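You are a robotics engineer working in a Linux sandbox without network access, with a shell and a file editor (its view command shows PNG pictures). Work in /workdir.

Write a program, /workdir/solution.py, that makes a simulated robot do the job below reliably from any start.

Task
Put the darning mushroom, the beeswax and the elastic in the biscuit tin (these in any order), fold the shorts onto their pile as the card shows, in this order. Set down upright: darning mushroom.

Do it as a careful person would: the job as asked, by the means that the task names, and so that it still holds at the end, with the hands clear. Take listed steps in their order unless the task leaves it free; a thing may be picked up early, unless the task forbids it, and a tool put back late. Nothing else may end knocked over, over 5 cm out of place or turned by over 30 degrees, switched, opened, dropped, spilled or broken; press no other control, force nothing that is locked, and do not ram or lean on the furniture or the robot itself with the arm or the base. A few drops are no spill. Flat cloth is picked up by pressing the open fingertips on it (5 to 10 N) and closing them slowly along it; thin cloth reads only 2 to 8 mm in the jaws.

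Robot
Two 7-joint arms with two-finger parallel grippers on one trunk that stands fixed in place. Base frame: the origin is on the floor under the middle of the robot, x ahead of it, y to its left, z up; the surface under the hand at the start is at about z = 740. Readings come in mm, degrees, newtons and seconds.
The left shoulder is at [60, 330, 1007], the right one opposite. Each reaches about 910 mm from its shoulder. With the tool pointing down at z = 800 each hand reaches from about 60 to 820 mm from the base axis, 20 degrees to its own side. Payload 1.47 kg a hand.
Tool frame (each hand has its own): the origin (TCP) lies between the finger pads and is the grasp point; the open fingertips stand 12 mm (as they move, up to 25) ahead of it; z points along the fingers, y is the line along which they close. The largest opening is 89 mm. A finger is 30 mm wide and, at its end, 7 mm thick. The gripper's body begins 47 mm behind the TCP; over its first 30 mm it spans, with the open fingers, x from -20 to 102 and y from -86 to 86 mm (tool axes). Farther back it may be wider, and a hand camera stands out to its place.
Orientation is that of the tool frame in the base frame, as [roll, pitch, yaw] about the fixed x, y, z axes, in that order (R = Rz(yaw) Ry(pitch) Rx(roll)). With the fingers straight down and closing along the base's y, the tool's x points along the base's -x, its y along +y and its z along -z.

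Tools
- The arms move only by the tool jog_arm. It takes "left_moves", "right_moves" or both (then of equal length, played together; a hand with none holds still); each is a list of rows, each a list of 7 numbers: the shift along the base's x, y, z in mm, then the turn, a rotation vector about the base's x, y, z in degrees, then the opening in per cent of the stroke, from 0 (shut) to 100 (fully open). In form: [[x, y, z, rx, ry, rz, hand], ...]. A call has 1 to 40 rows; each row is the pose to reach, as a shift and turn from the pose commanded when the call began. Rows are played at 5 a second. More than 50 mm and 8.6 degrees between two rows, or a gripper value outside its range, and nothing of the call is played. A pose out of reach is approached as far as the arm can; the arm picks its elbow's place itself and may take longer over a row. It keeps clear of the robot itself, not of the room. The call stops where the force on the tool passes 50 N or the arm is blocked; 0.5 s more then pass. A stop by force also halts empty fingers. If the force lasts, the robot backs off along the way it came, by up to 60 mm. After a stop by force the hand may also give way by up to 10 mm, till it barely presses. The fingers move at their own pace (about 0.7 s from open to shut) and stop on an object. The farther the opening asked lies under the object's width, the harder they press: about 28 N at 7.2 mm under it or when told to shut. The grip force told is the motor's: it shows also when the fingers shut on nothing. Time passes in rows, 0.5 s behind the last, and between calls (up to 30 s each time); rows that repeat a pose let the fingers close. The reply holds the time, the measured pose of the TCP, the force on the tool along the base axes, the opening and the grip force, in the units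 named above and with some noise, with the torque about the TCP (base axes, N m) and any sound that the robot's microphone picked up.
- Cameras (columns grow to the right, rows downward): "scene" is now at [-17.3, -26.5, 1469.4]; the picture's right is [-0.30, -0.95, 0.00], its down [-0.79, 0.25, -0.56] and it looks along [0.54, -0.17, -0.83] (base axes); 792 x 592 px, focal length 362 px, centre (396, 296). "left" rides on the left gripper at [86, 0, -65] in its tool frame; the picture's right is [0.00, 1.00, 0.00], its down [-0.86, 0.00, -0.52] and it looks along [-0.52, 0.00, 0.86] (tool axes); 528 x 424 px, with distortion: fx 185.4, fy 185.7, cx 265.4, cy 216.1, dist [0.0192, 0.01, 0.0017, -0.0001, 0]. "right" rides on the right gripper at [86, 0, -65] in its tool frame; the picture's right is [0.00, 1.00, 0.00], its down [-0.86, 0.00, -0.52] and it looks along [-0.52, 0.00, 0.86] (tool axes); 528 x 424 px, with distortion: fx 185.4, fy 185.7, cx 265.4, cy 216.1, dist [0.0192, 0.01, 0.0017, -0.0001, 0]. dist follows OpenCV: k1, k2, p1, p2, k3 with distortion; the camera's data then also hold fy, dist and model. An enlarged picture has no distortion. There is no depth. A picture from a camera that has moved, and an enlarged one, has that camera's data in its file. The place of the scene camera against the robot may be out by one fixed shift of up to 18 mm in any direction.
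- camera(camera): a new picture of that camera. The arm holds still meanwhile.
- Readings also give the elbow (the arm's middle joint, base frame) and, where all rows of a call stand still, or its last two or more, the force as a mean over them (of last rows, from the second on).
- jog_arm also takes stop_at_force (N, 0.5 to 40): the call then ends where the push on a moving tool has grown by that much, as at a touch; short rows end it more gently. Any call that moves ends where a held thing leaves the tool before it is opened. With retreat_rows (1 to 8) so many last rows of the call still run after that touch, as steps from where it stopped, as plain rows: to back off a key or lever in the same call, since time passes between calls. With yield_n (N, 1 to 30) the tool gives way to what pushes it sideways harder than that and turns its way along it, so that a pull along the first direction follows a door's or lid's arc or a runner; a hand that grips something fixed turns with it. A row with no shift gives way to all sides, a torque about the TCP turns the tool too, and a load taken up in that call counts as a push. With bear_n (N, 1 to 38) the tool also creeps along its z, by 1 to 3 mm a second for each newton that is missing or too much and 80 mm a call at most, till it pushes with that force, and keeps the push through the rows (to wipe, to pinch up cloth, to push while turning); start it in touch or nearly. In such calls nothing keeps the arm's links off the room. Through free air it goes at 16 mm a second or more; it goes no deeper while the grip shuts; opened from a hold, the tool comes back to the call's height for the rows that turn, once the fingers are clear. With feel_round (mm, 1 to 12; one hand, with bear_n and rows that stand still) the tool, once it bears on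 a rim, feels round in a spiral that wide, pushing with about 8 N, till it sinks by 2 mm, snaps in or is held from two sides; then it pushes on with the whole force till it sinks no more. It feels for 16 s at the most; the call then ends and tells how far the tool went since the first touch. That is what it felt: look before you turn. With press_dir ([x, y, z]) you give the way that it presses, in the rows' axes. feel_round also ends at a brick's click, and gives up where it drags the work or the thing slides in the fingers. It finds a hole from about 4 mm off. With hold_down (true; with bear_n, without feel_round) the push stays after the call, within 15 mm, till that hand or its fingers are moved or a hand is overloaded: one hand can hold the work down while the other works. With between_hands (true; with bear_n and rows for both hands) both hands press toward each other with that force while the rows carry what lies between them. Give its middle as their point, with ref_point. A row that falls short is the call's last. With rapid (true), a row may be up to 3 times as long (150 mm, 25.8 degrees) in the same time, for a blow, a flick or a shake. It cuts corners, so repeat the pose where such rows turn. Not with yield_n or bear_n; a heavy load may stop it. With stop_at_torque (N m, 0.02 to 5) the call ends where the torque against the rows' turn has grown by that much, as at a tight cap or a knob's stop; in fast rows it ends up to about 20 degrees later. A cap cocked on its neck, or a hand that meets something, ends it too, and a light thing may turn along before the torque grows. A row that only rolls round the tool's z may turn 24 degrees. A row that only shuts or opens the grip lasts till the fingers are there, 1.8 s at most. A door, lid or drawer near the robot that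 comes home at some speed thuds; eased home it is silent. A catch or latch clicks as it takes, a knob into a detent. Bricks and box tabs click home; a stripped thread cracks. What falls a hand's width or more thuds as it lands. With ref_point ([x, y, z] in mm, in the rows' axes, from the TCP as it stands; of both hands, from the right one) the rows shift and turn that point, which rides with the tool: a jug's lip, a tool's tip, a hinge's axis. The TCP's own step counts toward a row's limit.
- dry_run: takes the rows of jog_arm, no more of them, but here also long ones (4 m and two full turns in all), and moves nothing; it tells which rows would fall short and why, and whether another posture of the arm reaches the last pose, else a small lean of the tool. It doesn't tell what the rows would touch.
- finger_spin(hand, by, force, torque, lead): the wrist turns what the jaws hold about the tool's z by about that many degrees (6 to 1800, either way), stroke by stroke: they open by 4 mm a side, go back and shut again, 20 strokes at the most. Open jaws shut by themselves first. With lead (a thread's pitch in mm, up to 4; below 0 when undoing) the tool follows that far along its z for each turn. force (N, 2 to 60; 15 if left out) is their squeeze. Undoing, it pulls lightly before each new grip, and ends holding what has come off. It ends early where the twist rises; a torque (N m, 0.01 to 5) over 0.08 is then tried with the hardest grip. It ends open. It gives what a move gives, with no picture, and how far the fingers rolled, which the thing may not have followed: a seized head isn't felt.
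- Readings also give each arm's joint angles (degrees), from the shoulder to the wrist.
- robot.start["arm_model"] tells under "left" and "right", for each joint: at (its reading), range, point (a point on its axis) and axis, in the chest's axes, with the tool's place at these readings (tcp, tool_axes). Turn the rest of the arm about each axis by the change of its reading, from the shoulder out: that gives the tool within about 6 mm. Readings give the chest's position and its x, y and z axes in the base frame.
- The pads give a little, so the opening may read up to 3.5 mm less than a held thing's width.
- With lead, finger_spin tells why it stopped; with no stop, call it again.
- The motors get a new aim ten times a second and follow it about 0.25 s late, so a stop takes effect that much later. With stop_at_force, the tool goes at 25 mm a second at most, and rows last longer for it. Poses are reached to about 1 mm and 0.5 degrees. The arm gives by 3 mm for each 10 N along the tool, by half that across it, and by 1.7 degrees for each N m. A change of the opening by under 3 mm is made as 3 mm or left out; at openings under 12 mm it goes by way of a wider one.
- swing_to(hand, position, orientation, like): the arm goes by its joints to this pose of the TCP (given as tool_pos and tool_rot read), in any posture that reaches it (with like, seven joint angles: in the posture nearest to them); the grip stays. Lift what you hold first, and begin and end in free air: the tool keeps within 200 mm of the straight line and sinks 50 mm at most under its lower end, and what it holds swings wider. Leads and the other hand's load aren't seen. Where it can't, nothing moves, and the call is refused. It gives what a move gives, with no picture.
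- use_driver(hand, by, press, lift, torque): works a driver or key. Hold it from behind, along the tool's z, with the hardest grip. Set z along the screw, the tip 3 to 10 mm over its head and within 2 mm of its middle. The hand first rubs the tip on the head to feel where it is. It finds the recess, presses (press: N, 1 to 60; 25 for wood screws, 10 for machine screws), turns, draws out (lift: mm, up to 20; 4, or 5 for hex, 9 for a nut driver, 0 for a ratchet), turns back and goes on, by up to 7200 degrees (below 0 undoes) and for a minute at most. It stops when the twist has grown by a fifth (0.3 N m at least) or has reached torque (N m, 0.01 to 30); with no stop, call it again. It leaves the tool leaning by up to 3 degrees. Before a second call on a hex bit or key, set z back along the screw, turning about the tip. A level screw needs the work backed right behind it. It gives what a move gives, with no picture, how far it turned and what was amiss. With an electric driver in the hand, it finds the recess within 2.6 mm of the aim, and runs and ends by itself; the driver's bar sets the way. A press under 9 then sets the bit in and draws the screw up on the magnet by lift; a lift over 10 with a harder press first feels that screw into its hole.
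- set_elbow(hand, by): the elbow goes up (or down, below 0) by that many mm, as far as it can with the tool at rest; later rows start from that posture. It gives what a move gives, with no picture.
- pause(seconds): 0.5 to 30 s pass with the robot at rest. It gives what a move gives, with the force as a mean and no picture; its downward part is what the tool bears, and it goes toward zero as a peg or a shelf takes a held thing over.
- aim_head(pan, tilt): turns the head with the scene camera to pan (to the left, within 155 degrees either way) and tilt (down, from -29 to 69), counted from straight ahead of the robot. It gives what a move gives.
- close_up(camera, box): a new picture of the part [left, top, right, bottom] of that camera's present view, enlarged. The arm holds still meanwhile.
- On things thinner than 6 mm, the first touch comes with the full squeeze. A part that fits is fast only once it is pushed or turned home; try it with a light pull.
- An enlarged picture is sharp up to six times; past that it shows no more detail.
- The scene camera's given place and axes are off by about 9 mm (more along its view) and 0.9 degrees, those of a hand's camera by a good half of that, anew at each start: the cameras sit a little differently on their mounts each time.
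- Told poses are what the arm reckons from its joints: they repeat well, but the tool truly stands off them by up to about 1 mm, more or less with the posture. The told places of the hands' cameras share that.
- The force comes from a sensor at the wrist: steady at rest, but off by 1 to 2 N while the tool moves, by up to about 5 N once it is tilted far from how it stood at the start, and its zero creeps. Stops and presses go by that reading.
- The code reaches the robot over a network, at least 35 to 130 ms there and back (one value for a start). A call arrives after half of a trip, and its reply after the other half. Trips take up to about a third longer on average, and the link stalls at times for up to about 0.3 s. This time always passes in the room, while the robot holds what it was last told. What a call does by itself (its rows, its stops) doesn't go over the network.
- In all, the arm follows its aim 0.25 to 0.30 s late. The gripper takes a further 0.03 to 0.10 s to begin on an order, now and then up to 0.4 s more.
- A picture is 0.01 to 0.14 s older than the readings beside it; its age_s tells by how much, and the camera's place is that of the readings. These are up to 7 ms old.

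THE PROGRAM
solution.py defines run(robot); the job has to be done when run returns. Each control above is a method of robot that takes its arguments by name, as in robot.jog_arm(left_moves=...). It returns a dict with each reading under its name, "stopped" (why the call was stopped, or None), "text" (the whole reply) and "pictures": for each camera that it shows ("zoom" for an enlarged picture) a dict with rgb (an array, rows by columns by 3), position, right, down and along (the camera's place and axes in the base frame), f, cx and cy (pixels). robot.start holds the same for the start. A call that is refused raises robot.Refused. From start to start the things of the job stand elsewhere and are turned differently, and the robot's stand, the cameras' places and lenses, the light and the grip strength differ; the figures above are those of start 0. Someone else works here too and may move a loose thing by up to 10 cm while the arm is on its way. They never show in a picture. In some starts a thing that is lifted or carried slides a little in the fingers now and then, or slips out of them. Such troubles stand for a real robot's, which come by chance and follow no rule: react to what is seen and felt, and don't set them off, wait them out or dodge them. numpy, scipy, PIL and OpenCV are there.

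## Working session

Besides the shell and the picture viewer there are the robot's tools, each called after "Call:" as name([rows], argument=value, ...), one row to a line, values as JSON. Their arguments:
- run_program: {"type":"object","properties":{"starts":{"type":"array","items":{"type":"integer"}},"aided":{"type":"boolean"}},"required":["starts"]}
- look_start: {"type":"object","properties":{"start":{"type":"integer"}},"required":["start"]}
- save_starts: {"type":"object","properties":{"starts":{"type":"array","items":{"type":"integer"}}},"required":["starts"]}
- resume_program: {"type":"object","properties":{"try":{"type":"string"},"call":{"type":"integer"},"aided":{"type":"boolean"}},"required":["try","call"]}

Start 0 reads:
clock: 0.0
left_tool_pos: [373.5, 118.6, 1081.8]
left_tool_rot: [180.0, 0.0, 180.0]
left_contact_force: [0.0, 0.0, 0.0]
left_ft_torque: [0.0, 0.0, 0.0]
left_opening: 88.8
left_gripper_force: 0.1
left_joint angles: [60.7, -21.2, -21.7, 117.5, -7.8, 82.4, -138.6]
left_elbow: [46.9, 392.1, 1298.0]
right_tool_pos: [541.1, -290.2, 996.3]
right_tool_rot: [-179.8, 0.2, -179.8]
right_contact_force: [0.0, 0.0, 0.0]
right_ft_torque: [0.0, 0.0, 0.0]
right_opening: 88.8
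right_gripper_force: 0.0
right_joint angles: [105.0, -30.0, -85.8, 108.9, -31.3, 75.7, -151.9]
right_elbow: [147.9, -455.1, 1263.0]
chest position: [-0.1, 0.0, 1007.0]
chest axes: [[1.0, -0.0002, 0.0], [0.0002, 1.0, 0.0], [0.0, 0.0, 1.0]]
head pan, tilt: [-17.3, 55.7]
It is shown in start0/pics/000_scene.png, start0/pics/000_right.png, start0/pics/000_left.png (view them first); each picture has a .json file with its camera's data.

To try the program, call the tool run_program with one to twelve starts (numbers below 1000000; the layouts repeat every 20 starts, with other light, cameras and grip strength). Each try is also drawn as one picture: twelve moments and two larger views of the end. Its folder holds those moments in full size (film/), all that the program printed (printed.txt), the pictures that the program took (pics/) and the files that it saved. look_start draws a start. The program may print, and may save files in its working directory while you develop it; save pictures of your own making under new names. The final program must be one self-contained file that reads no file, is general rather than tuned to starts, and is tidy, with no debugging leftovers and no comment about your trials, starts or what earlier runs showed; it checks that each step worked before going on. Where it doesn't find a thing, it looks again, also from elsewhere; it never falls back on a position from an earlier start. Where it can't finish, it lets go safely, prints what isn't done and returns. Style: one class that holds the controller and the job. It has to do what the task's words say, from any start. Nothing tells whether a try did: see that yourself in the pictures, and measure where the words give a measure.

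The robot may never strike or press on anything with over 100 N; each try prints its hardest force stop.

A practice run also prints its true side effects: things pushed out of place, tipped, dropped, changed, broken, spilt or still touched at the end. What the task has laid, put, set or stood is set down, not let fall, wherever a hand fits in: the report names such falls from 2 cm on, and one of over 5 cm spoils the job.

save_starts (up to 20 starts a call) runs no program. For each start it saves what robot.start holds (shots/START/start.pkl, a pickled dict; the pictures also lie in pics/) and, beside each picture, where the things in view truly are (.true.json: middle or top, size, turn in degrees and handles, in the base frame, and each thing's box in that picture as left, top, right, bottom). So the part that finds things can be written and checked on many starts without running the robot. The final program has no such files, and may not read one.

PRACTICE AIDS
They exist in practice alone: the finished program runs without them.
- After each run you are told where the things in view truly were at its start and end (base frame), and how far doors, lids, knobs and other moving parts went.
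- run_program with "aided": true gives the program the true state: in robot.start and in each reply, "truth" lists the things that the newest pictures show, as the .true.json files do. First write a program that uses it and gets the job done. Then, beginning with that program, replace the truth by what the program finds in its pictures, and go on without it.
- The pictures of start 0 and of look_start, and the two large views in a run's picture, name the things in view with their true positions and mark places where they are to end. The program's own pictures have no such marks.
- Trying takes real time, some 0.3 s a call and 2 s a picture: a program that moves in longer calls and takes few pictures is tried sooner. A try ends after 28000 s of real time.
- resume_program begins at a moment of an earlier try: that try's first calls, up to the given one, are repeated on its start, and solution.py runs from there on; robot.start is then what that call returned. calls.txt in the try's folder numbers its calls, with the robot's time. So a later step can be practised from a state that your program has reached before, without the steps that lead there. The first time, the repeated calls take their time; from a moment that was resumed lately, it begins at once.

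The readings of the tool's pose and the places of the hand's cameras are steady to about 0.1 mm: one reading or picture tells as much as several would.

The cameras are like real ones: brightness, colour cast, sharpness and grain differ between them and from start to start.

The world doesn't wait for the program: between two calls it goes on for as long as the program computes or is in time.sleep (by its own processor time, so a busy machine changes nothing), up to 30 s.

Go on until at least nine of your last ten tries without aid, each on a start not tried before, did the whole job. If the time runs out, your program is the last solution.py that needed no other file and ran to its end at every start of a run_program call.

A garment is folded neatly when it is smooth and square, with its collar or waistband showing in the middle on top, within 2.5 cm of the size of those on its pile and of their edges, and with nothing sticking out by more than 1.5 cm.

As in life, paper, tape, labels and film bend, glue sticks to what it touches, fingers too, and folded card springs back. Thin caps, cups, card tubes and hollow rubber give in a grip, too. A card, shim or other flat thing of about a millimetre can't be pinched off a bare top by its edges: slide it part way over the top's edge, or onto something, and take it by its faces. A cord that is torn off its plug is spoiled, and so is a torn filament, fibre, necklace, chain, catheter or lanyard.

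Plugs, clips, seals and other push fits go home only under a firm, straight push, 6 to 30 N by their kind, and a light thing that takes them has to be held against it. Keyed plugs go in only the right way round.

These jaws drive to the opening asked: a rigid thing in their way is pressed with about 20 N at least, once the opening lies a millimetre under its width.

```bash
cd /workdir; ls -laR . | head -50; cat start0/pics/*.json; nproc; free -g; python3 -c "import cv2, scipy, numpy, sys; print(cv2.__version__, scipy.__version__, numpy.__version__, sys.version)"; pip list 2>/dev/null
```

```text
.:
total 16
drwxr-xr-x  4 agent agent 4096 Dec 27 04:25 .
drwxr-xr-x 22 root  root  4096 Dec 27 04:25 ..
drwxr-xr-x  2 agent agent 4096 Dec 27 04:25 pics
drwxr-xr-x  3 agent agent 4096 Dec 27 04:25 start0

./pics:
total 8
drwxr-xr-x 2 agent agent 4096 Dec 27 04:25 .
drwxr-xr-x 4 agent agent 4096 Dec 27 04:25 ..

./start0:
total 12
drwxr-xr-x 3 agent agent 4096 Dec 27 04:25 .
drwxr-xr-x 4 agent agent 4096 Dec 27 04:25 ..
drwxr-xr-x 2 agent agent 4096 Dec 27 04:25 pics

./start0/pics:
total 1308
drwxr-xr-x 2 agent agent   4096 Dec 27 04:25 .
drwxr-xr-x 3 agent agent   4096 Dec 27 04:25 ..
-rw-r--r-- 1 agent agent    269 Jan  1  1970 000_left.json
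-rw-r--r-- 1 agent agent 330028 Jan  1  1970 000_left.png
-rw-r--r-- 1 agent agent    271 Jan  1  1970 000_right.json
-rw-r--r-- 1 agent agent 325755 Jan  1  1970 000_right.png
-rw-r--r-- 1 agent agent    195 Jan  1  1970 000_scene.json
-rw-r--r-- 1 agent agent 659411 Jan  1  1970 000_scene.png
{"position": [287.3, 117.9, 1146.2], "right": [0.0002, 1.0, 0.0012], "down": [0.8562, -0.0008, 0.5165], "along": [0.5165, 0.0009, -0.8562], "f": 185.4, "cx": 265.4, "cy": 216.1, "fy": 185.7, "dist": [0.0192, 0.01, 0.0017, -0.0001, 0], "model": "radial", "age_s": 0.027}{"position": [454.2, -289.6, 1058.9], "right": [-0.0029, 1.0, -0.0036], "down": [0.8544, 0.0044, 0.5196], "along": [0.5196, -0.0016, -0.8544], "f": 185.4, "cx": 265.4, "cy": 216.1, "fy": 185.7, "dist": [0.0192, 0.01, 0.0017, -0.0001, 0], "model": "radial", "age_s": 0.04}{"position": [-17.3, -26.5, 1469.4], "right": [-0.2983, -0.9545, 0.0], "down": [-0.7883, 0.2464, -0.5637], "along": [0.5381, -0.1682, -0.826], "f": 361.8, "cx": 396.0, "cy": 296.0, "age_s": 0.05}2
               total        used        free      shared  buff/cache   available
Mem:               3           0           3           0           0           3
Swap:              0           0           0
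4.12.0 1.16.1 2.3.5 3.13.15 (main, Aug  5 2026, 12:25:43) [GCC 15.3.0]
```

View /workdir/start0/pics/000_scene.png

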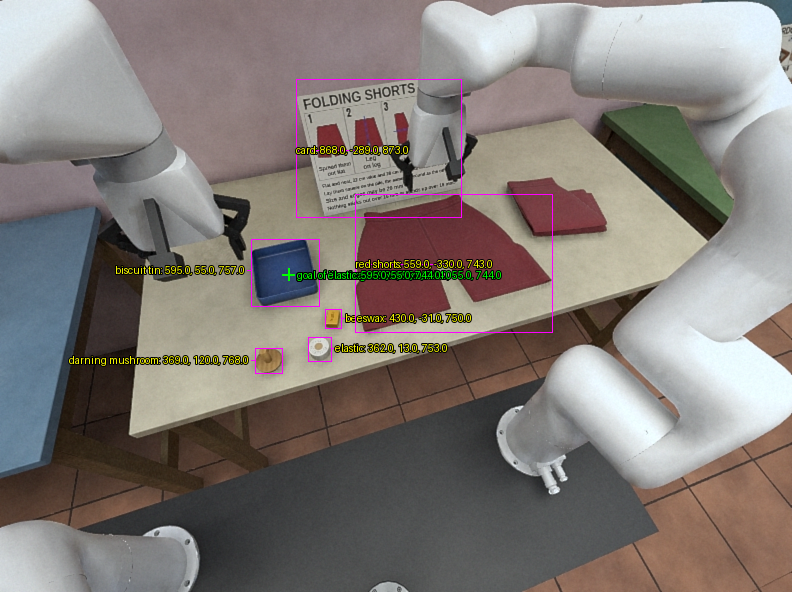

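View /workdir/start0/pics/000_right.png

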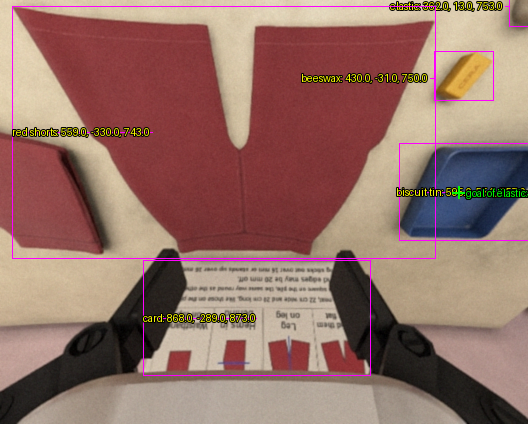

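View /workdir/start0/pics/000_left.png

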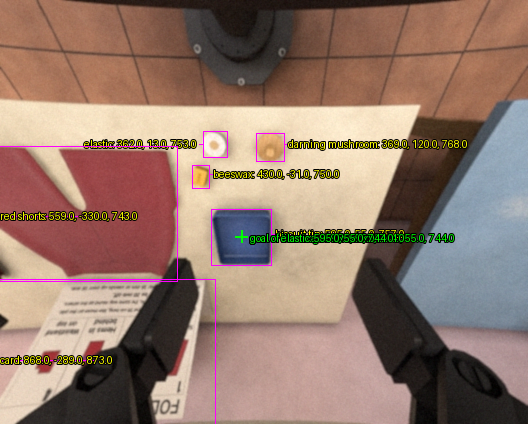

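Call:
save_starts(starts=[0,1,2,3,4,5,6,7,8,9,10,11,12,13,14,15,16,17,18,19])

```text
shots/0: start.pkl, pics/000_scene.true.json, pics/000_right.true.json, pics/000_left.true.json
shots/1: start.pkl, pics/000_scene.true.json, pics/000_right.true.json, pics/000_left.true.json
shots/2: start.pkl, pics/000_scene.true.json, pics/000_right.true.json, pics/000_left.true.json
shots/3: start.pkl, pics/000_scene.true.json, pics/000_right.true.json, pics/000_left.true.json
shots/4: start.pkl, pics/000_scene.true.json, pics/000_right.true.json, pics/000_left.true.json
shots/5: start.pkl, pics/000_scene.true.json, pics/000_right.true.json, pics/000_left.true.json
shots/6: start.pkl, pics/000_scene.true.json, pics/000_right.true.json, pics/000_left.true.json
shots/7: start.pkl, pics/000_scene.true.json, pics/000_right.true.json, pics/000_left.true.json
shots/8: start.pkl, pics/000_scene.true.json, pics/000_right.true.json, pics/000_left.true.json
shots/9: start.pkl, pics/000_scene.true.json, pics/000_right.true.json, pics/000_left.true.json
shots/10: start.pkl, pics/000_scene.true.json, pics/000_right.true.json, pics/000_left.true.json
shots/11: start.pkl, pics/000_scene.true.json, pics/000_right.true.json, pics/000_left.true.json
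shots/12: start.pkl, pics/000_scene.true.json, pics/000_right.true.json, pics/000_left.true.json
shots/13: start.pkl, pics/000_scene.true.json, pics/000_right.true.json, pics/000_left.true.json
shots/14: start.pkl, pics/000_scene.true.json, pics/000_right.true.json, pics/000_left.true.json
shots/15: start.pkl, pics/000_scene.true.json, pics/000_right.true.json, pics/000_left.true.json
shots/16: start.pkl, pics/000_scene.true.json, pics/000_right.true.json, pics/000_left.true.json
shots/17: start.pkl, pics/000_scene.true.json, pics/000_right.true.json, pics/000_left.true.json
shots/18: start.pkl, pics/000_scene.true.json, pics/000_right.true.json, pics/000_left.true.json
shots/19: start.pkl, pics/000_scene.true.json, pics/000_right.true.json, pics/000_left.true.json
```

```bash
cd /workdir; ls -R shots/0; cat shots/0/pics/000_scene.true.json; echo; python3 -c "
import pickle
s=pickle.load(open('shots/0/start.pkl','rb'))
for k,v in s.items():
    if k=='pictures':
        for c,p in v.items(): print(c,{a:(b.shape if a=='rgb' else b) for a,b in p.items()})
    else: print(k,':',v)
"
mkdir -p view; python3 -c "
import cv2,numpy as np
for g in range(5):
    ims=[cv2.imread(f'shots/{i}/pics/000_scene.png') for i in range(4*g,4*g+4)]
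    for i,im in enumerate(ims): cv2.putText(im,str(4*g+i),(10,30),0,1,(0,255,255),2)
    cv2.imwrite(f'view/s{g}.png',np.vstack([np.hstack(ims[:2]),np.hstack(ims[2:])]))
"
```

```text
shots/0:
pics
start.pkl

shots/0/pics:
000_left.json
000_left.png
000_left.true.json
000_right.json
000_right.png
000_right.true.json
000_scene.json
000_scene.png
000_scene.true.json
{"time_s": 0.0, "things": [{"name": "darning mushroom", "centre": [369.0, 120.0, 768.0], "size": [55.0, 55.0, 56.0], "yaw": 37.0, "tilt": 0, "foot_top_z": [740.0, 796.0], "box": [255, 348, 282, 373]}, {"name": "biscuit tin", "top": [595.0, 55.0, 744.0], "size": [128.0, 148.0], "yaw": -90.0}, {"name": "beeswax", "centre": [430.0, -31.0, 750.0], "size": [40.0, 28.0, 20.0], "yaw": 159.0, "tilt": 0, "foot_top_z": [740.0, 760.0], "box": [325, 309, 341, 328]}, {"name": "elastic", "centre": [362.0, 13.0, 753.0], "size": [44.0, 44.0, 25.0], "yaw": 163.0, "tilt": 0, "foot_top_z": [740.0, 765.0], "box": [308, 337, 331, 361]}, {"name": "red shorts", "centre": [559.0, -330.0, 743.0], "corners": [[742.0, -478.0, 748.0], [741.0, -186.0, 752.0], [378.0, -90.0, 748.0], [378.0, -570.0, 748.0]], "top_z": 759.0, "own_corners": [[378.0, -90.0, 748.0], [378.0, -570.0, 748.0], [742.0, -478.0, 748.0], [741.0, -186.0, 752.0]], "lies_open": 1.0, "neck": [742.0, -330.0, 742.0], "box": [355, 194, 552, 332]}, {"name": "card", "centre": [868.0, -289.0, 873.0], "size": [420.0, 193.0, 265.0], "yaw": -90.0, "tilt": 0, "foot_top_z": [740.0, 1005.0], "box": [296, 79, 461, 217]}, {"name": "biscuit tin", "centre": [595.0, 55.0, 757.0], "size": [140.0, 160.0, 35.0], "yaw": -90.0, "tilt": 0, "foot_top_z": [740.0, 775.0], "box": [251, 239, 319, 306]}]}
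stopped : None
text : clock: 0.0
left_tool_pos: [373.5, 118.6, 1081.8]
left_tool_rot: [180.0, 0.0, 180.0]
left_contact_force: [0.0, 0.0, 0.0]
left_ft_torque: [0.0, 0.0, 0.0]
left_opening: 88.8
left_gripper_force: 0.1
left_joint angles: [60.7, -21.2, -21.7, 117.5, -7.8, 82.4, -138.6]
left_elbow: [46.9, 392.1, 1298.0]
right_tool_pos: [541.1, -290.2, 996.3]
right_tool_rot: [-179.8, 0.2, -179.8]
right_contact_force: [0.0, 0.0, 0.0]
right_ft_torque: [0.0, 0.0, 0.0]
right_opening: 88.8
right_gripper_force: 0.0
right_joint angles: [105.0, -30.0, -85.8, 108.9, -31.3, 75.7, -151.9]
right_elbow: [147.9, -455.1, 1263.0]
chest position: [-0.1, 0.0, 1007.0]
chest axes: [[1.0, -0.0002, 0.0], [0.0002, 1.0, 0.0], [0.0, 0.0, 1.0]]
head pan, tilt: [-17.3, 55.7]
clock : 0.0
left_tool_pos : [373.5, 118.6, 1081.8]
left_tool_rot : [180.0, 0.0, 180.0]
left_contact_force : [0.0, 0.0, 0.0]
left_ft_torque : [0.0, 0.0, 0.0]
left_opening : 88.8
left_gripper_force : 0.1
left_joint angles : [60.7, -21.2, -21.7, 117.5, -7.8, 82.4, -138.6]
left_elbow : [46.9, 392.1, 1298.0]
right_tool_pos : [541.1, -290.2, 996.3]
right_tool_rot : [-179.8, 0.2, -179.8]
right_contact_force : [0.0, 0.0, 0.0]
right_ft_torque : [0.0, 0.0, 0.0]
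right_opening : 88.8
right_gripper_force : 0.0
right_joint angles : [105.0, -30.0, -85.8, 108.9, -31.3, 75.7, -151.9]
right_elbow : [147.9, -455.1, 1263.0]
chest position : [-0.1, 0.0, 1007.0]
chest axes : [[1.0, -0.0002, 0.0], [0.0002, 1.0, 0.0], [0.0, 0.0, 1.0]]
head pan, tilt : [-17.3, 55.7]
scene {'position': array([ -17.3,  -26.5, 1469.4]), 'right': array([-0.2983, -0.9545,  0.    ]), 'down': array([-0.7883,  0.2464, -0.5637]), 'along': array([ 0.5381, -0.1682, -0.826 ]), 'f': 361.8, 'cx': 396.0, 'cy': 296.0, 'age_s': 0.05, 'rgb': (592, 792, 3)}
right {'position': array([ 454.2, -289.6, 1058.9]), 'right': array([-0.0029,  1.    , -0.0036]), 'down': array([0.8544, 0.0044, 0.5196]), 'along': array([ 0.5196, -0.0016, -0.8544]), 'f': 185.4, 'cx': 265.4, 'cy': 216.1, 'fy': 185.7, 'dist': array([ 0.0192,  0.01  ,  0.0017, -0.0001,  0.    ]), 'model': 'radial', 'age_s': 0.04, 'rgb': (424, 528, 3)}
left {'position': array([ 287.3,  117.9, 1146.2]), 'right': array([2.0e-04, 1.0e+00, 1.2e-03]), 'down': array([ 8.562e-01, -8.000e-04,  5.165e-01]), 'along': array([ 0.5165,  0.0009, -0.8562]), 'f': 185.4, 'cx': 265.4, 'cy': 216.1, 'fy': 185.7, 'dist': array([ 0.0192,  0.01  ,  0.0017, -0.0001,  0.    ]), 'model': 'radial', 'age_s': 0.027, 'rgb': (424, 528, 3)}
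arm_model : {'left': {'at': [60.75, -21.2, -21.7, 117.48, -7.78, 82.43, -138.57], 'range': [[-175.0, 175.0], [-116.0, 118.0], [-175.0, 175.0], [-3.0, 181.0], [-175.0, 175.0], [-95.0, 178.0], [-175.0, 175.0]], 'point': [[60.0, 330.0, 0.0], [60.0, 330.0, 0.0], [8.2, 422.4, 273.2], [47.4, 392.2, 290.8], [316.5, 168.8, 321.7], [316.5, 168.8, 321.7], [373.5, 118.5, 224.6]], 'axis': [[0.0, 0.0, -1.0], [0.8725, 0.4887, 0.0], [0.1767, -0.3155, -0.9323], [0.6422, 0.7548, -0.1337], [-0.7433, 0.6558, 0.1322], [0.6616, 0.7498, 0.0004], [0.0, -0.0006, 1.0]], 'slides': [False, False, False, False, False, False, False], 'tcp': [373.5, 118.6, 74.8], 'tool_axes': [[-1.0, -0.0002, 0.0], [-0.0002, 1.0, 0.0006], [0.0, 0.0006, -1.0]]}, 'right': {'at': [104.97, -30.03, -85.77, 108.9, -31.3, 75.72, -151.88], 'range': [[-175.0, 175.0], [-116.0, 118.0], [-175.0, 175.0], [-3.0, 181.0], [-175.0, 175.0], [-95.0, 178.0], [-175.0, 175.0]], 'point': [[60.0, -330.0, 0.0], [60.0, -330.0, 0.0], [97.9, -471.7, 253.7], [147.6, -454.9, 255.6], [473.3, -325.2, 235.9], [473.3, -325.2, 235.9], [540.6, -289.6, 139.0]], 'axis': [[0.0, 0.0, 1.0], [-0.9661, -0.2583, 0.0], [0.1293, -0.4835, 0.8658], [-0.2943, 0.8151, 0.4991], [0.854, 0.4587, -0.2455], [-0.4743, 0.8803, -0.0053], [0.0037, -0.0041, -1.0]], 'slides': [False, False, False, False, False, False, False], 'tcp': [541.2, -290.2, -10.8], 'tool_axes': [[-1.0, -0.0035, -0.0036], [-0.0035, 1.0, -0.0041], [0.0037, -0.0041, -1.0]]}}
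```

View /workdir/view/s0.png

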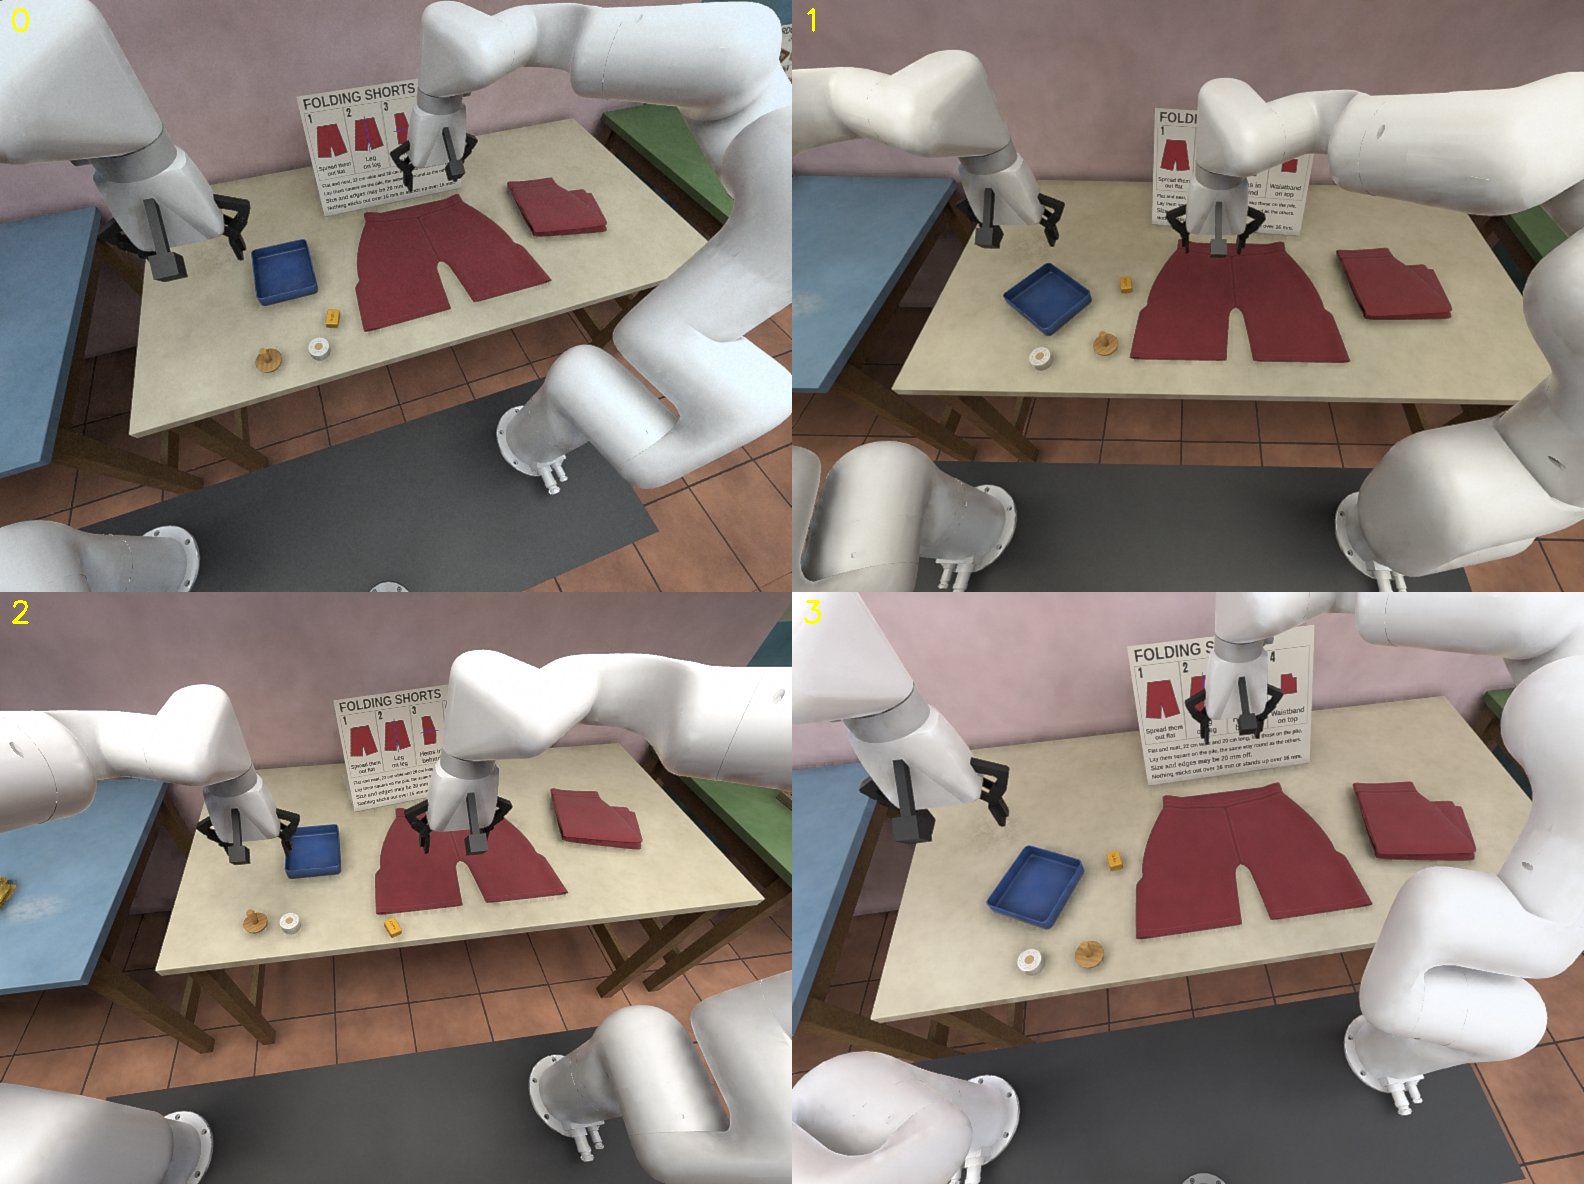

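```bash
cd /workdir; python3 -c "
import cv2,numpy as np
ims=[cv2.resize(cv2.imread(f'shots/{i}/pics/000_scene.png')[:480],None,fx=.6,fy=.6,interpolation=cv2.INTER_AREA) for i in range(4,20)]
for i,im in enumerate(ims): cv2.putText(im,str(4+i),(10,30),0,1,(0,255,255),2)
cv2.imwrite('view/all.png',np.vstack([np.hstack(ims[4*r:4*r+4]) for r in range(4)]))
"
python3 -c "
import json,pickle,glob
for i in range(20):
    d={}
    for f in glob.glob(f'shots/{i}/pics/*.true.json'):
        for t in json.load(open(f))['things']:
            d.setdefault(t['name']+('T' if 'top' in t else ''),t)
    s=pickle.load(open(f'shots/{i}/start.pkl','rb'))
    print(i,' | '.join(f\"{k[:6]} {[int(x) for x in v['centre']]} {v.get('yaw','')}\" for k,v in sorted(d.items()) if 'centre' in v))
    print('    ',[[int(x) for x in c[:2]] for c in d['red shorts']['own_corners']], s['left_tool_pos'],s['right_tool_pos'], {tuple(v['size']) for v in d.values() if 'size' in v}=={(55.,55.,56.),(128.,148.),(40.,28.,20.),(44.,44.,25.),(420.,193.,265.),(140.,160.,35.)})
"
```

```text
0 beeswa [430, -31, 750] 159.0 | biscui [595, 55, 757] -90.0 | card [868, -289, 873] -90.0 | darnin [369, 120, 768] 37.0 | elasti [362, 13, 753] 163.0 | red sh [559, -330, 743] 
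     [[378, -90], [378, -570], [742, -478], [741, -186]] [373.5, 118.6, 1081.8] [541.1, -290.2, 996.3] True
1 beeswa [580, 140, 750] 11.0 | biscui [529, 319, 757] 142.0 | card [888, -126, 873] -95.0 | darnin [408, 166, 768] 1.0 | elasti [369, 298, 753] -14.0 | red sh [559, -130, 743] 
     [[378, 110], [378, -370], [742, -278], [741, 14]] [470.0, 274.2, 1016.2] [493.3, -59.4, 981.1] True
2 beeswa [434, -74, 750] -160.0 | biscui [695, 105, 757] -90.0 | darnin [488, 239, 768] 158.0 | elasti [474, 158, 753] 10.0 | red sh [659, -280, 743] 
     [[478, -40], [478, -520], [842, -428], [841, -136]] [497.8, 165.6, 973.0] [427.7, -178.9, 1023.3] False
3 beeswa [521, 90, 750] -172.0 | biscui [476, 252, 757] -118.0 | card [845, -212, 873] -88.0 | darnin [308, 150, 768] 117.0 | elasti [309, 258, 753] 146.0 | red sh [509, -180, 743] 
     [[328, 60], [328, -420], [692, -328], [691, -36]] [391.6, 245.5, 1059.8] [612.7, -172.1, 974.6] True
4 beeswa [559, 102, 750] -147.0 | biscui [695, 155, 757] -90.0 | darnin [608, 285, 768] 149.0 | elasti [446, 79, 753] -108.0 | red sh [659, -230, 743] 
     [[478, 10], [478, -470], [842, -378], [841, -86]] [426.6, 254.3, 1054.5] [427.0, -178.8, 1013.0] False
5 beeswa [524, 81, 750] 165.0 | biscui [695, 205, 757] -90.0 | darnin [507, 343, 768] -57.0 | elasti [502, 194, 753] 90.0 | red sh [659, -180, 743] 
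     [[478, 60], [478, -420], [842, -328], [841, -35]] [401.4, 230.6, 1066.9] [446.4, -122.7, 1043.3] False
6 beeswa [467, 311, 750] 94.0 | biscui [645, 255, 757] -90.0 | darnin [517, 391, 768] -48.0 | elasti [464, 183, 753] -50.0 | red sh [609, -130, 743] 
     [[428, 110], [428, -370], [792, -278], [791, 15]] [439.4, 304.6, 1020.3] [460.5, -47.0, 997.6] False
7 beeswa [507, 201, 750] 89.0 | biscui [695, 205, 757] -90.0 | darnin [559, 373, 768] -109.0 | elasti [544, 119, 753] -4.0 | red sh [659, -180, 743] 
     [[478, 60], [478, -420], [842, -328], [841, -36]] [463.5, 341.5, 997.3] [452.3, -98.0, 984.1] False
8 beeswa [556, 234, 750] 142.0 | biscui [595, 105, 757] -90.0 | darnin [416, 80, 768] -116.0 | elasti [344, -22, 753] 81.0 | red sh [559, -280, 743] 
     [[378, -40], [378, -520], [742, -428], [741, -136]] [368.0, 133.5, 1082.5] [417.4, -198.6, 1046.5] False
9 beeswa [496, 59, 750] -169.0 | biscui [695, 155, 757] -90.0 | darnin [548, 212, 768] 148.0 | elasti [500, 123, 753] -38.0 | red sh [659, -230, 743] 
     [[478, 10], [478, -470], [842, -378], [841, -86]] [430.2, 170.8, 1062.5] [434.2, -163.0, 1004.4] False
10 beeswa [415, 178, 750] -81.0 | biscui [645, 55, 757] -90.0 | darnin [455, 72, 768] 166.0 | elasti [482, -42, 753] -82.0 | red sh [609, -330, 743] 
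     [[428, -90], [428, -570], [792, -478], [791, -186]] [430.7, 170.3, 1076.3] [441.9, -216.1, 1079.0] False
11 beeswa [440, 110, 750] -64.0 | biscui [645, 205, 757] -90.0 | darnin [469, 200, 768] -100.0 | elasti [427, 289, 753] 96.0 | red sh [609, -180, 743] 
     [[428, 60], [428, -420], [792, -328], [791, -36]] [402.1, 229.3, 1050.4] [433.6, -161.7, 1070.4] False
12 beeswa [301, -12, 750] -109.0 | biscui [545, 105, 757] -90.0 | card [838, -157, 873] -97.0 | darnin [375, 107, 768] -42.0 | elasti [418, 204, 753] -129.0 | folded [508, -667, 763] -92.0 | red sh [509, -280, 743] 
     [[328, -40], [328, -520], [692, -428], [691, -136]] [448.4, 114.5, 1016.6] [565.7, -312.6, 988.9] False
13 beeswa [451, 305, 750] 122.0 | biscui [595, 255, 757] -90.0 | darnin [368, 395, 768] 82.0 | elasti [339, 233, 753] 135.0 | red sh [559, -130, 743] 
     [[378, 110], [378, -370], [742, -278], [741, 15]] [448.7, 333.9, 1016.9] [461.9, -29.1, 1019.0] False
14 beeswa [502, 152, 750] -29.0 | biscui [645, 155, 757] -90.0 | darnin [576, 313, 768] -131.0 | elasti [437, 67, 753] 105.0 | red sh [609, -230, 743] 
     [[428, 10], [428, -470], [792, -378], [791, -85]] [492.8, 308.5, 981.9] [444.7, -128.9, 984.9] False
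15 beeswa [482, 150, 750] 31.0 | biscui [645, 255, 757] -90.0 | darnin [434, 315, 768] 157.0 | elasti [411, 188, 753] 30.0 | red sh [609, -130, 743] 
     [[428, 110], [428, -370], [792, -278], [791, 14]] [429.9, 323.6, 1065.7] [457.5, -70.7, 1043.8] False
16 beeswa [524, 303, 750] -92.0 | biscui [645, 155, 757] -90.0 | darnin [483, 184, 768] 49.0 | elasti [397, 1, 753] -173.0 | red sh [609, -230, 743] 
     [[428, 10], [428, -470], [792, -378], [791, -86]] [428.1, 175.9, 1003.5] [432.0, -165.7, 1030.8] False
17 beeswa [368, 285, 750] 178.0 | biscui [545, 155, 757] -90.0 | card [800, -105, 873] -89.0 | darnin [492, 324, 768] 0.0 | elasti [356, 171, 753] 140.0 | red sh [509, -230, 743] 
     [[328, 10], [328, -470], [692, -378], [691, -86]] [424.4, 324.0, 1035.5] [458.3, -66.4, 1007.4] True
18 beeswa [531, 12, 750] 127.0 | biscui [695, 105, 757] -90.0 | darnin [530, 160, 768] 20.0 | elasti [450, 3, 753] -93.0 | red sh [659, -280, 743] 
     [[478, -40], [478, -520], [842, -428], [841, -136]] [445.0, 127.0, 1059.5] [391.0, -248.8, 1083.2] False
19 beeswa [542, 137, 750] -46.0 | biscui [645, 255, 757] -90.0 | darnin [497, 266, 768] -176.0 | elasti [414, 146, 753] 134.0 | red sh [609, -130, 743] 
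     [[428, 110], [428, -370], [792, -278], [791, 14]] [428.0, 313.6, 1083.6] [451.0, -102.9, 1050.6] False
```

View /workdir/view/all.png

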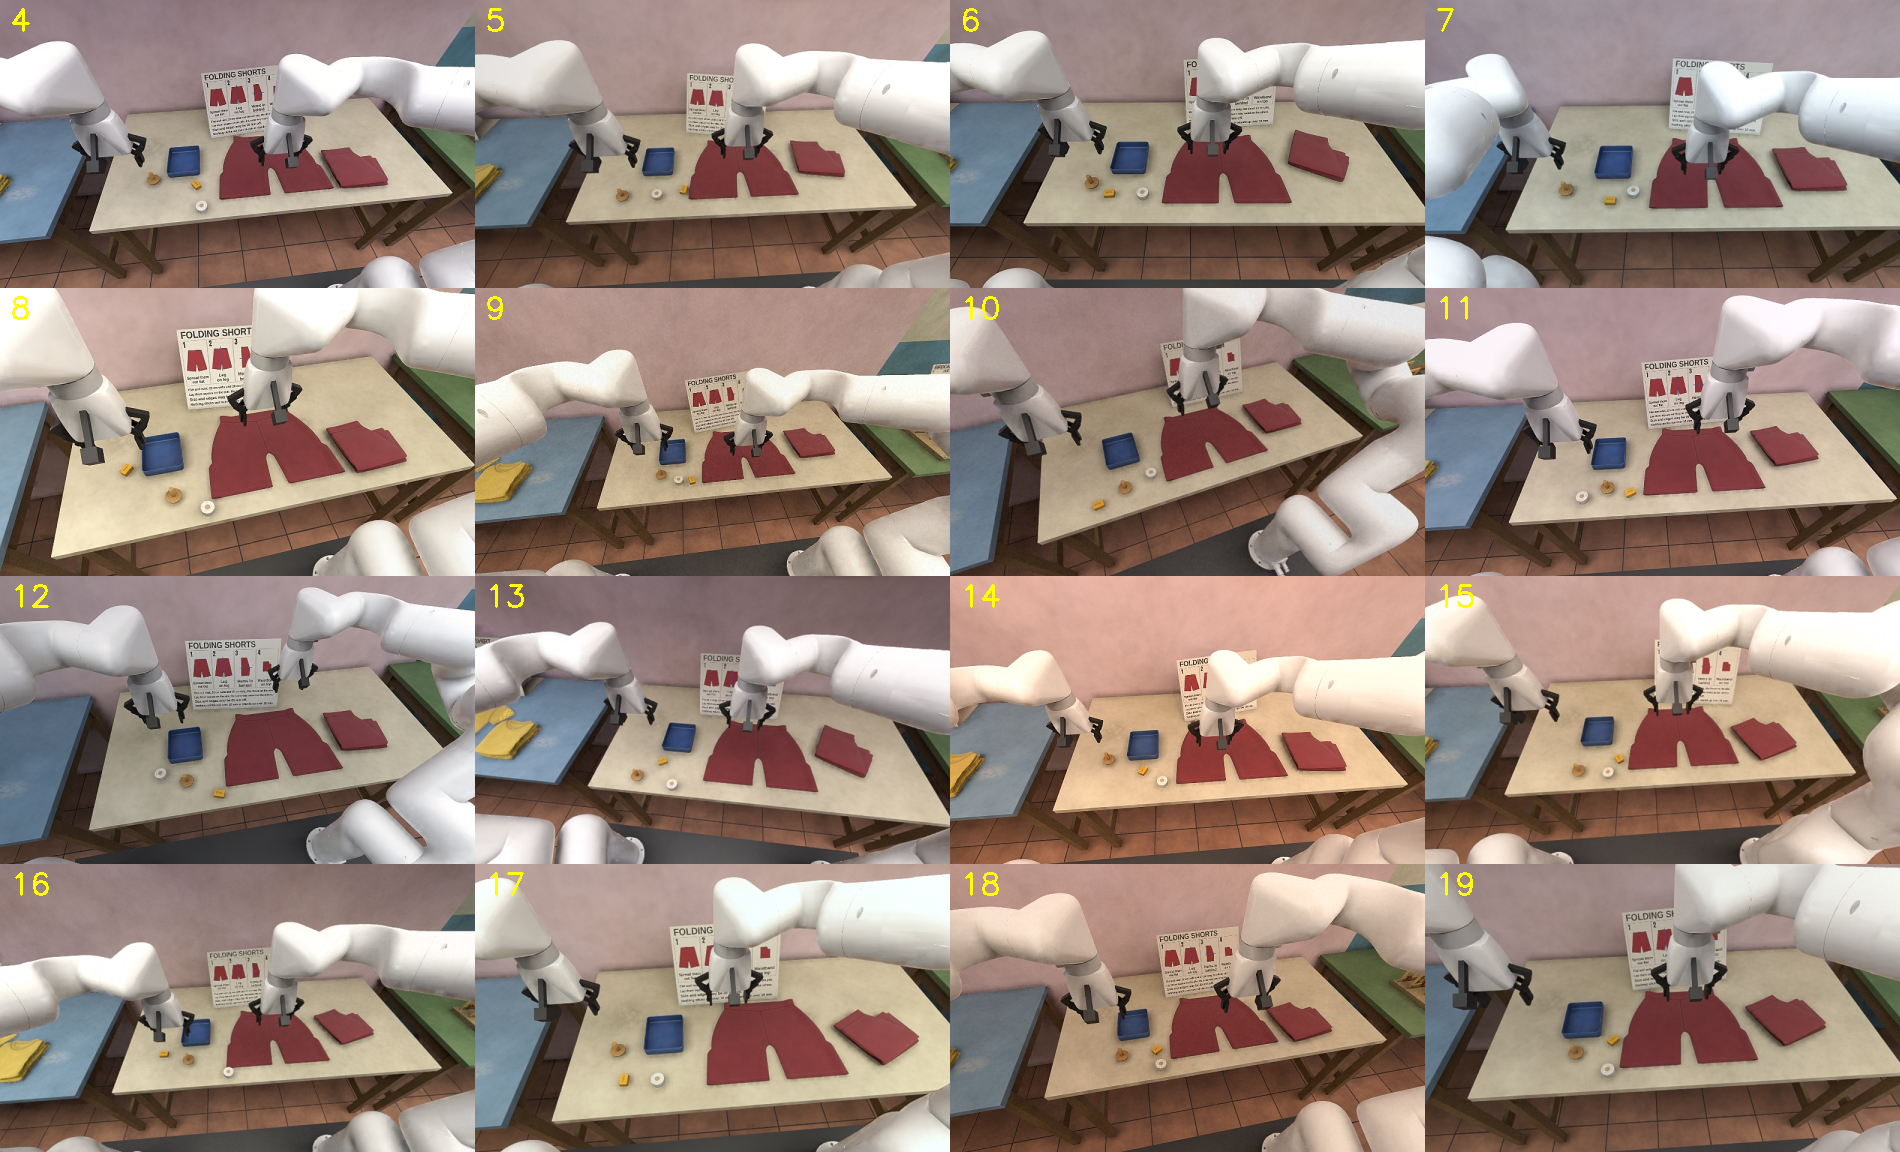

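```bash
cd /workdir; cat > solution.py <<'E'
import numpy as np, cv2
def run(robot):
    def go(l=None,r=None,cur=[robot.start]):
        s=cur[0]; d={}
        for h,t in (('left',l),('right',r)):
            if t is not None: d[h]=np.array(t,float)-s[h+'_tool_pos']
        n=int(max(np.linalg.norm(v) for v in d.values())/40)+1
        cur[0]=robot.jog_arm(**{h+'_moves':[list(v*(i+1)/n)+[0,0,0,100] for i in range(n)] for h,v in d.items()})
        return cur[0]
    r=go(l=(300,450,1050),r=(300,-650,1080))
    print(r['text']); print(r.keys(), r['pictures'].keys())
    r=robot.camera(camera='scene')
    print(r['text'])
    for t in r.get('truth',[]): print(t)
    r=robot.close_up(camera='scene',box=[285,65,475,225])
    r=robot.close_up(camera='scene',box=[485,150,635,260])
    r=robot.close_up(camera='scene',box=[340,175,570,345])
    r=robot.close_up(camera='scene',box=[235,230,365,385])
    r=go(r=(600,-700,950))
    r=robot.camera(camera='right')
    for t in r.get('truth',[]): print(t)
    r=robot.close_up(camera='right',box=[130,30,400,260])
E
```

```text
(no output)
```

Call:
run_program(starts=[0], aided=true)

```text
start 0: the program ran to its end; ended at 7 s after 9 calls; force stops 0; side effects: none; picture: runs/002_start0/film.png
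truly, at the start (base frame, mm): darning mushroom middle [369.0, 120.0, 768.0], turned 37.0 degrees; biscuit tin top [595.0, 55.0, 744.0], turned -90.0 degrees; beeswax middle [430.0, -31.0, 750.0], turned 159.0 degrees; elastic middle [362.0, 13.0, 753.0], turned 163.0 degrees; red shorts middle [559.0, -330.0, 743.0], its own corners (two of the hem, then the upper outer ends) [[378.0, -90.0, 748.0], [378.0, -570.0, 748.0], [742.0, -478.0, 748.0], [741.0, -186.0, 752.0]], the middle of its top edge [742.0, -330.0, 742.0], 100% lying open; card middle [868.0, -289.0, 873.0], turned -90.0 degrees; biscuit tin middle [595.0, 55.0, 757.0], turned -90.0 degrees
truly, at the end (base frame, mm): darning mushroom middle [369.0, 120.0, 768.0], turned 37.0 degrees; biscuit tin top [595.0, 55.0, 744.0], turned -90.0 degrees; beeswax middle [430.0, -31.0, 750.0], turned 159.0 degrees; elastic middle [362.0, 13.0, 753.0], turned 163.0 degrees; red shorts middle [559.0, -330.0, 743.0], its own corners (two of the hem, then the upper outer ends) [[378.0, -90.0, 748.0], [378.0, -570.0, 748.0], [742.0, -478.0, 748.0], [741.0, -186.0, 752.0]], the middle of its top edge [742.0, -330.0, 742.0], 100% lying open; folded red shorts middle [607.0, -729.0, 763.0], turned -99.0 degrees; folded red shorts middle [593.0, -729.0, 747.0], turned -101.0 degrees
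bow', 'right_tool_pos', 'right_tool_rot', 'right_contact_force', 'right_ft_torque', 'right_opening', 'right_gripper_force', 'right_joint angles', 'right_elbow', "left joints allow a turn about the tool's z of", "right joints allow a turn about the tool's z of", 'chest position', 'chest axes', 'head pan, tilt', 'truth', 'pictures']) dict_keys([])
taken
{'name': 'darning mushroom', 'centre': [369.0, 120.0, 768.0], 'size': [55.0, 55.0, 56.0], 'yaw': 37.0, 'tilt': 0, 'foot_top_z': [740.0, 796.0]}
{'name': 'biscuit tin', 'top': [595.0, 55.0, 744.0], 'size': [128.0, 148.0], 'yaw': -90.0}
{'name': 'beeswax', 'centre': [430.0, -31.0, 750.0], 'size': [40.0, 28.0, 20.0], 'yaw': 159.0, 'tilt': 0, 'foot_top_z': [740.0, 760.0]}
{'name': 'elastic', 'centre': [362.0, 13.0, 753.0], 'size': [44.0, 44.0, 25.0], 'yaw': 163.0, 'tilt': 0, 'foot_top_z': [740.0, 765.0]}
{'name': 'red shorts', 'centre': [559.0, -330.0, 743.0], 'corners': [[742.0, -478.0, 748.0], [741.0, -186.0, 752.0], [378.0, -90.0, 748.0], [378.0, -570.0, 748.0]], 'top_z': 759.0, 'own_corners': [[378.0, -90.0, 748.0], [378.0, -570.0, 748.0], [742.0, -478.0, 748.0], [741.0, -186.0, 752.0]], 'lies_open': 1.0, 'neck': [742.0, -330.0, 742.0]}
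{'name': 'folded red shorts', 'centre': [607.0, -729.0, 763.0], 'size': [242.0, 219.0, 15.0], 'yaw': -99.0, 'tilt': 0, 'foot_top_z': [755.0, 771.0]}
{'name': 'darning mushroom', 'centre': [369.0, 120.0, 768.0], 'size': [55.0, 55.0, 56.0], 'yaw': 37.0, 'tilt': 0, 'foot_top_z': [740.0, 796.0]}
{'name': 'biscuit tin', 'top': [595.0, 55.0, 744.0], 'size': [128.0, 148.0], 'yaw': -90.0}
{'name': 'beeswax', 'centre': [430.0, -31.0, 750.0], 'size': [40.0, 28.0, 20.0], 'yaw': 159.0, 'tilt': 0, 'foot_top_z': [740.0, 760.0]}
{'name': 'elastic', 'centre': [362.0, 13.0, 753.0], 'size': [44.0, 44.0, 25.0], 'yaw': 163.0, 'tilt': 0, 'foot_top_z': [740.0, 765.0]}
{'name': 'red shorts', 'centre': [559.0, -330.0, 743.0], 'corners': [[742.0, -478.0, 748.0], [741.0, -186.0, 752.0], [378.0, -90.0, 748.0], [378.0, -570.0, 748.0]], 'top_z': 759.0, 'own_corners': [[378.0, -90.0, 748.0], [378.0, -570.0, 748.0], [742.0, -478.0, 748.0], [741.0, -186.0, 752.0]], 'lies_open': 1.0, 'neck': [742.0, -330.0, 742.0]}
{'name': 'folded red shorts', 'centre': [607.0, -729.0, 763.0], 'size': [242.0, 219.0, 15.0], 'yaw': -99.0, 'tilt': 0, 'foot_top_z': [755.0, 771.0]}
{'name': 'folded red shorts', 'centre': [593.0, -729.0, 747.0], 'size': [242.0, 219.0, 15.0], 'yaw': -101.0, 'tilt': 0, 'foot_top_z': [737.0, 757.0]}
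```

```bash
cd /workdir; ls -R runs/002_start0; head -40 runs/002_start0/printed.txt | cut -c1-400; cat runs/002_start0/calls.txt | cut -c1-200; python3 -c "
from PIL import Image;import glob
for f in sorted(glob.glob('runs/002_start0/pics/*.png')): print(f,Image.open(f).size)"; cat runs/002_start0/pics/*zoom*.json
```

```text
runs/002_start0:
calls.txt
film
film.png
pics
printed.txt
solution.py

runs/002_start0/film:
00_0s.png
01_0s.png
02_0s.png
03_4s.png
04_4s.png
05_4s.png
06_4s.png
07_4s.png
08_4s.png
09_7s.png
10_7s.png
11_7s.png

runs/002_start0/pics:
000_left.json
000_left.png
000_right.json
000_right.png
000_scene.json
000_scene.png
002_scene.json
002_scene.png
003_zoom.json
003_zoom.png
004_zoom.json
004_zoom.png
005_zoom.json
005_zoom.png
006_zoom.json
006_zoom.png
008_right.json
008_right.png
009_zoom.json
009_zoom.png
clock: 3.9
left_tool_pos: [300.0, 450.1, 1049.7]
left_tool_rot: [180.0, 0.0, 180.0]
left_contact_force: [0.4, -0.5, 0.1]
left_ft_torque: [0.07, 0.06, 0.0]
left_opening: 88.8
left_gripper_force: 0.1
left_joint angles: [43.3, -64.3, -38.8, 135.4, -35.1, 100.7, -163.2]
left_elbow: [-96.9, 522.9, 1170.8]
right_tool_pos: [300.8, -649.7, 1079.7]
right_tool_rot: [-179.5, 0.2, -179.8]
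right_contact_force: [0.1, 0.2, 0.2]
right_ft_torque: [-0.04, 0.01, 0.01]
right_opening: 88.8
right_gripper_force: 0.0
right_joint angles: [66.3, -83.0, -44.1, 106.8, -65.6, 130.1, -175.2]
right_elbow: [-22.1, -607.0, 1079.8]
left joints allow a turn about the tool's z of: [60.0, -360.0]
right joints allow a turn about the tool's z of: [360.0, 0.0]
chest position: [-0.1, 0.0, 1007.0]
chest axes: [[1.0, 0.0, 0.0], [0.0, 1.0, 0.0], [0.0, 0.0, 1.0]]
head pan, tilt: [-17.3, 55.7]
dict_keys(['stopped', 'text', 'clock', 'left_tool_pos', 'left_tool_rot', 'left_contact_force', 'left_ft_torque', 'left_opening', 'left_gripper_force', 'left_joint angles', 'left_elbow', 'right_tool_pos', 'right_tool_rot', 'right_contact_force', 'right_ft_torque', 'right_opening', 'right_gripper_force', 'right_joint angles', 'right_elbow', "left joints allow a turn about the tool's z of", "right jo
taken
{'name': 'darning mushroom', 'centre': [369.0, 120.0, 768.0], 'size': [55.0, 55.0, 56.0], 'yaw': 37.0, 'tilt': 0, 'foot_top_z': [740.0, 796.0]}
{'name': 'biscuit tin', 'top': [595.0, 55.0, 744.0], 'size': [128.0, 148.0], 'yaw': -90.0}
{'name': 'beeswax', 'centre': [430.0, -31.0, 750.0], 'size': [40.0, 28.0, 20.0], 'yaw': 159.0, 'tilt': 0, 'foot_top_z': [740.0, 760.0]}
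{'name': 'elastic', 'centre': [362.0, 13.0, 753.0], 'size': [44.0, 44.0, 25.0], 'yaw': 163.0, 'tilt': 0, 'foot_top_z': [740.0, 765.0]}
{'name': 'red shorts', 'centre': [559.0, -330.0, 743.0], 'corners': [[742.0, -478.0, 748.0], [741.0, -186.0, 752.0], [378.0, -90.0, 748.0], [378.0, -570.0, 748.0]], 'top_z': 759.0, 'own_corners': [[378.0, -90.0, 748.0], [378.0, -570.0, 748.0], [742.0, -478.0, 748.0], [741.0, -186.0, 752.0]], 'lies_open': 1.0, 'neck': [742.0, -330.0, 742.0]}
{'name': 'folded red shorts', 'centre': [607.0, -729.0, 763.0], 'size': [242.0, 219.0, 15.0], 'yaw': -99.0, 'tilt': 0, 'foot_top_z': [755.0, 771.0]}
{'name': 'darning mushroom', 'centre': [369.0, 120.0, 768.0], 'size': [55.0, 55.0, 56.0], 'yaw': 37.0, 'tilt': 0, 'foot_top_z': [740.0, 796.0]}
{'name': 'biscuit tin', 'top': [595.0, 55.0, 744.0], 'size': [128.0, 148.0], 'yaw': -90.0}
{'name': 'beeswax', 'centre': [430.0, -31.0, 750.0], 'size': [40.0, 28.0, 20.0], 'yaw': 159.0, 'tilt': 0, 'foot_top_z': [740.0, 760.0]}
{'name': 'elastic', 'centre': [362.0, 13.0, 753.0], 'size': [44.0, 44.0, 25.0], 'yaw': 163.0, 'tilt': 0, 'foot_top_z': [740.0, 765.0]}
{'name': 'red shorts', 'centre': [559.0, -330.0, 743.0], 'corners': [[742.0, -478.0, 748.0], [741.0, -186.0, 752.0], [378.0, -90.0, 748.0], [378.0, -570.0, 748.0]], 'top_z': 759.0, 'own_corners': [[378.0, -90.0, 748.0], [378.0, -570.0, 748.0], [742.0, -478.0, 748.0], [741.0, -186.0, 752.0]], 'lies_open': 1.0, 'neck': [742.0, -330.0, 742.0]}
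{'name': 'folded red shorts', 'centre': [607.0, -729.0, 763.0], 'size': [242.0, 219.0, 15.0], 'yaw': -99.0, 'tilt': 0, 'foot_top_z': [755.0, 771.0]}
{'name': 'folded red shorts', 'centre': [593.0, -729.0, 747.0], 'size': [242.0, 219.0, 15.0], 'yaw': -101.0, 'tilt': 0, 'foot_top_z': [737.0, 757.0]}
1 3.9 s jog_arm
2 3.9 s camera
3 4.0 s close_up
4 4.1 s close_up
5 4.2 s close_up
6 4.3 s close_up
7 6.7 s jog_arm
8 6.8 s camera
9 6.9 s close_up
runs/002_start0/pics/000_left.png (528, 424)
runs/002_start0/pics/000_right.png (528, 424)
runs/002_start0/pics/000_scene.png (792, 592)
runs/002_start0/pics/002_scene.png (792, 592)
runs/002_start0/pics/003_zoom.png (792, 592)
runs/002_start0/pics/004_zoom.png (792, 592)
runs/002_start0/pics/005_zoom.png (792, 592)
runs/002_start0/pics/006_zoom.png (792, 592)
runs/002_start0/pics/008_right.png (528, 424)
runs/002_start0/pics/009_zoom.png (528, 425)
{"position": [-17.3, -26.5, 1469.4], "right": [-0.2981, -0.9545, 0.0], "down": [-0.7884, 0.2462, -0.5637], "along": [0.5381, -0.1681, -0.826], "f": 1338.7, "cx": 455.2, "cy": 854.7, "age_s": 0.03}{"position": [-17.3, -26.5, 1469.4], "right": [-0.2981, -0.9545, 0.0], "down": [-0.7884, 0.2462, -0.5637], "along": [0.5381, -0.1681, -0.826], "f": 1910.4, "cx": -469.9, "cy": 776.5, "age_s": 0.02}{"position": [-17.3, -26.5, 1469.4], "right": [-0.2981, -0.9545, 0.0], "down": [-0.7884, 0.2462, -0.5637], "along": [0.5381, -0.1681, -0.826], "f": 1245.9, "cx": 192.8, "cy": 420.0, "age_s": 0.043}{"position": [-17.3, -26.5, 1469.4], "right": [-0.2981, -0.9545, 0.0], "down": [-0.7884, 0.2462, -0.5637], "along": [0.5381, -0.1681, -0.826], "f": 1381.9, "cx": 762.7, "cy": 252.1, "age_s": 0.02}{"position": [355.3, -673.3, 1078.1], "right": [0.0079, 1.0, 0.0023], "down": [0.8556, -0.008, 0.5175], "along": [0.5175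, -0.0021, -0.8557], "f": 349.6, "cx": 264.5, "cy": 342.5, "age_s": 0.045}
```

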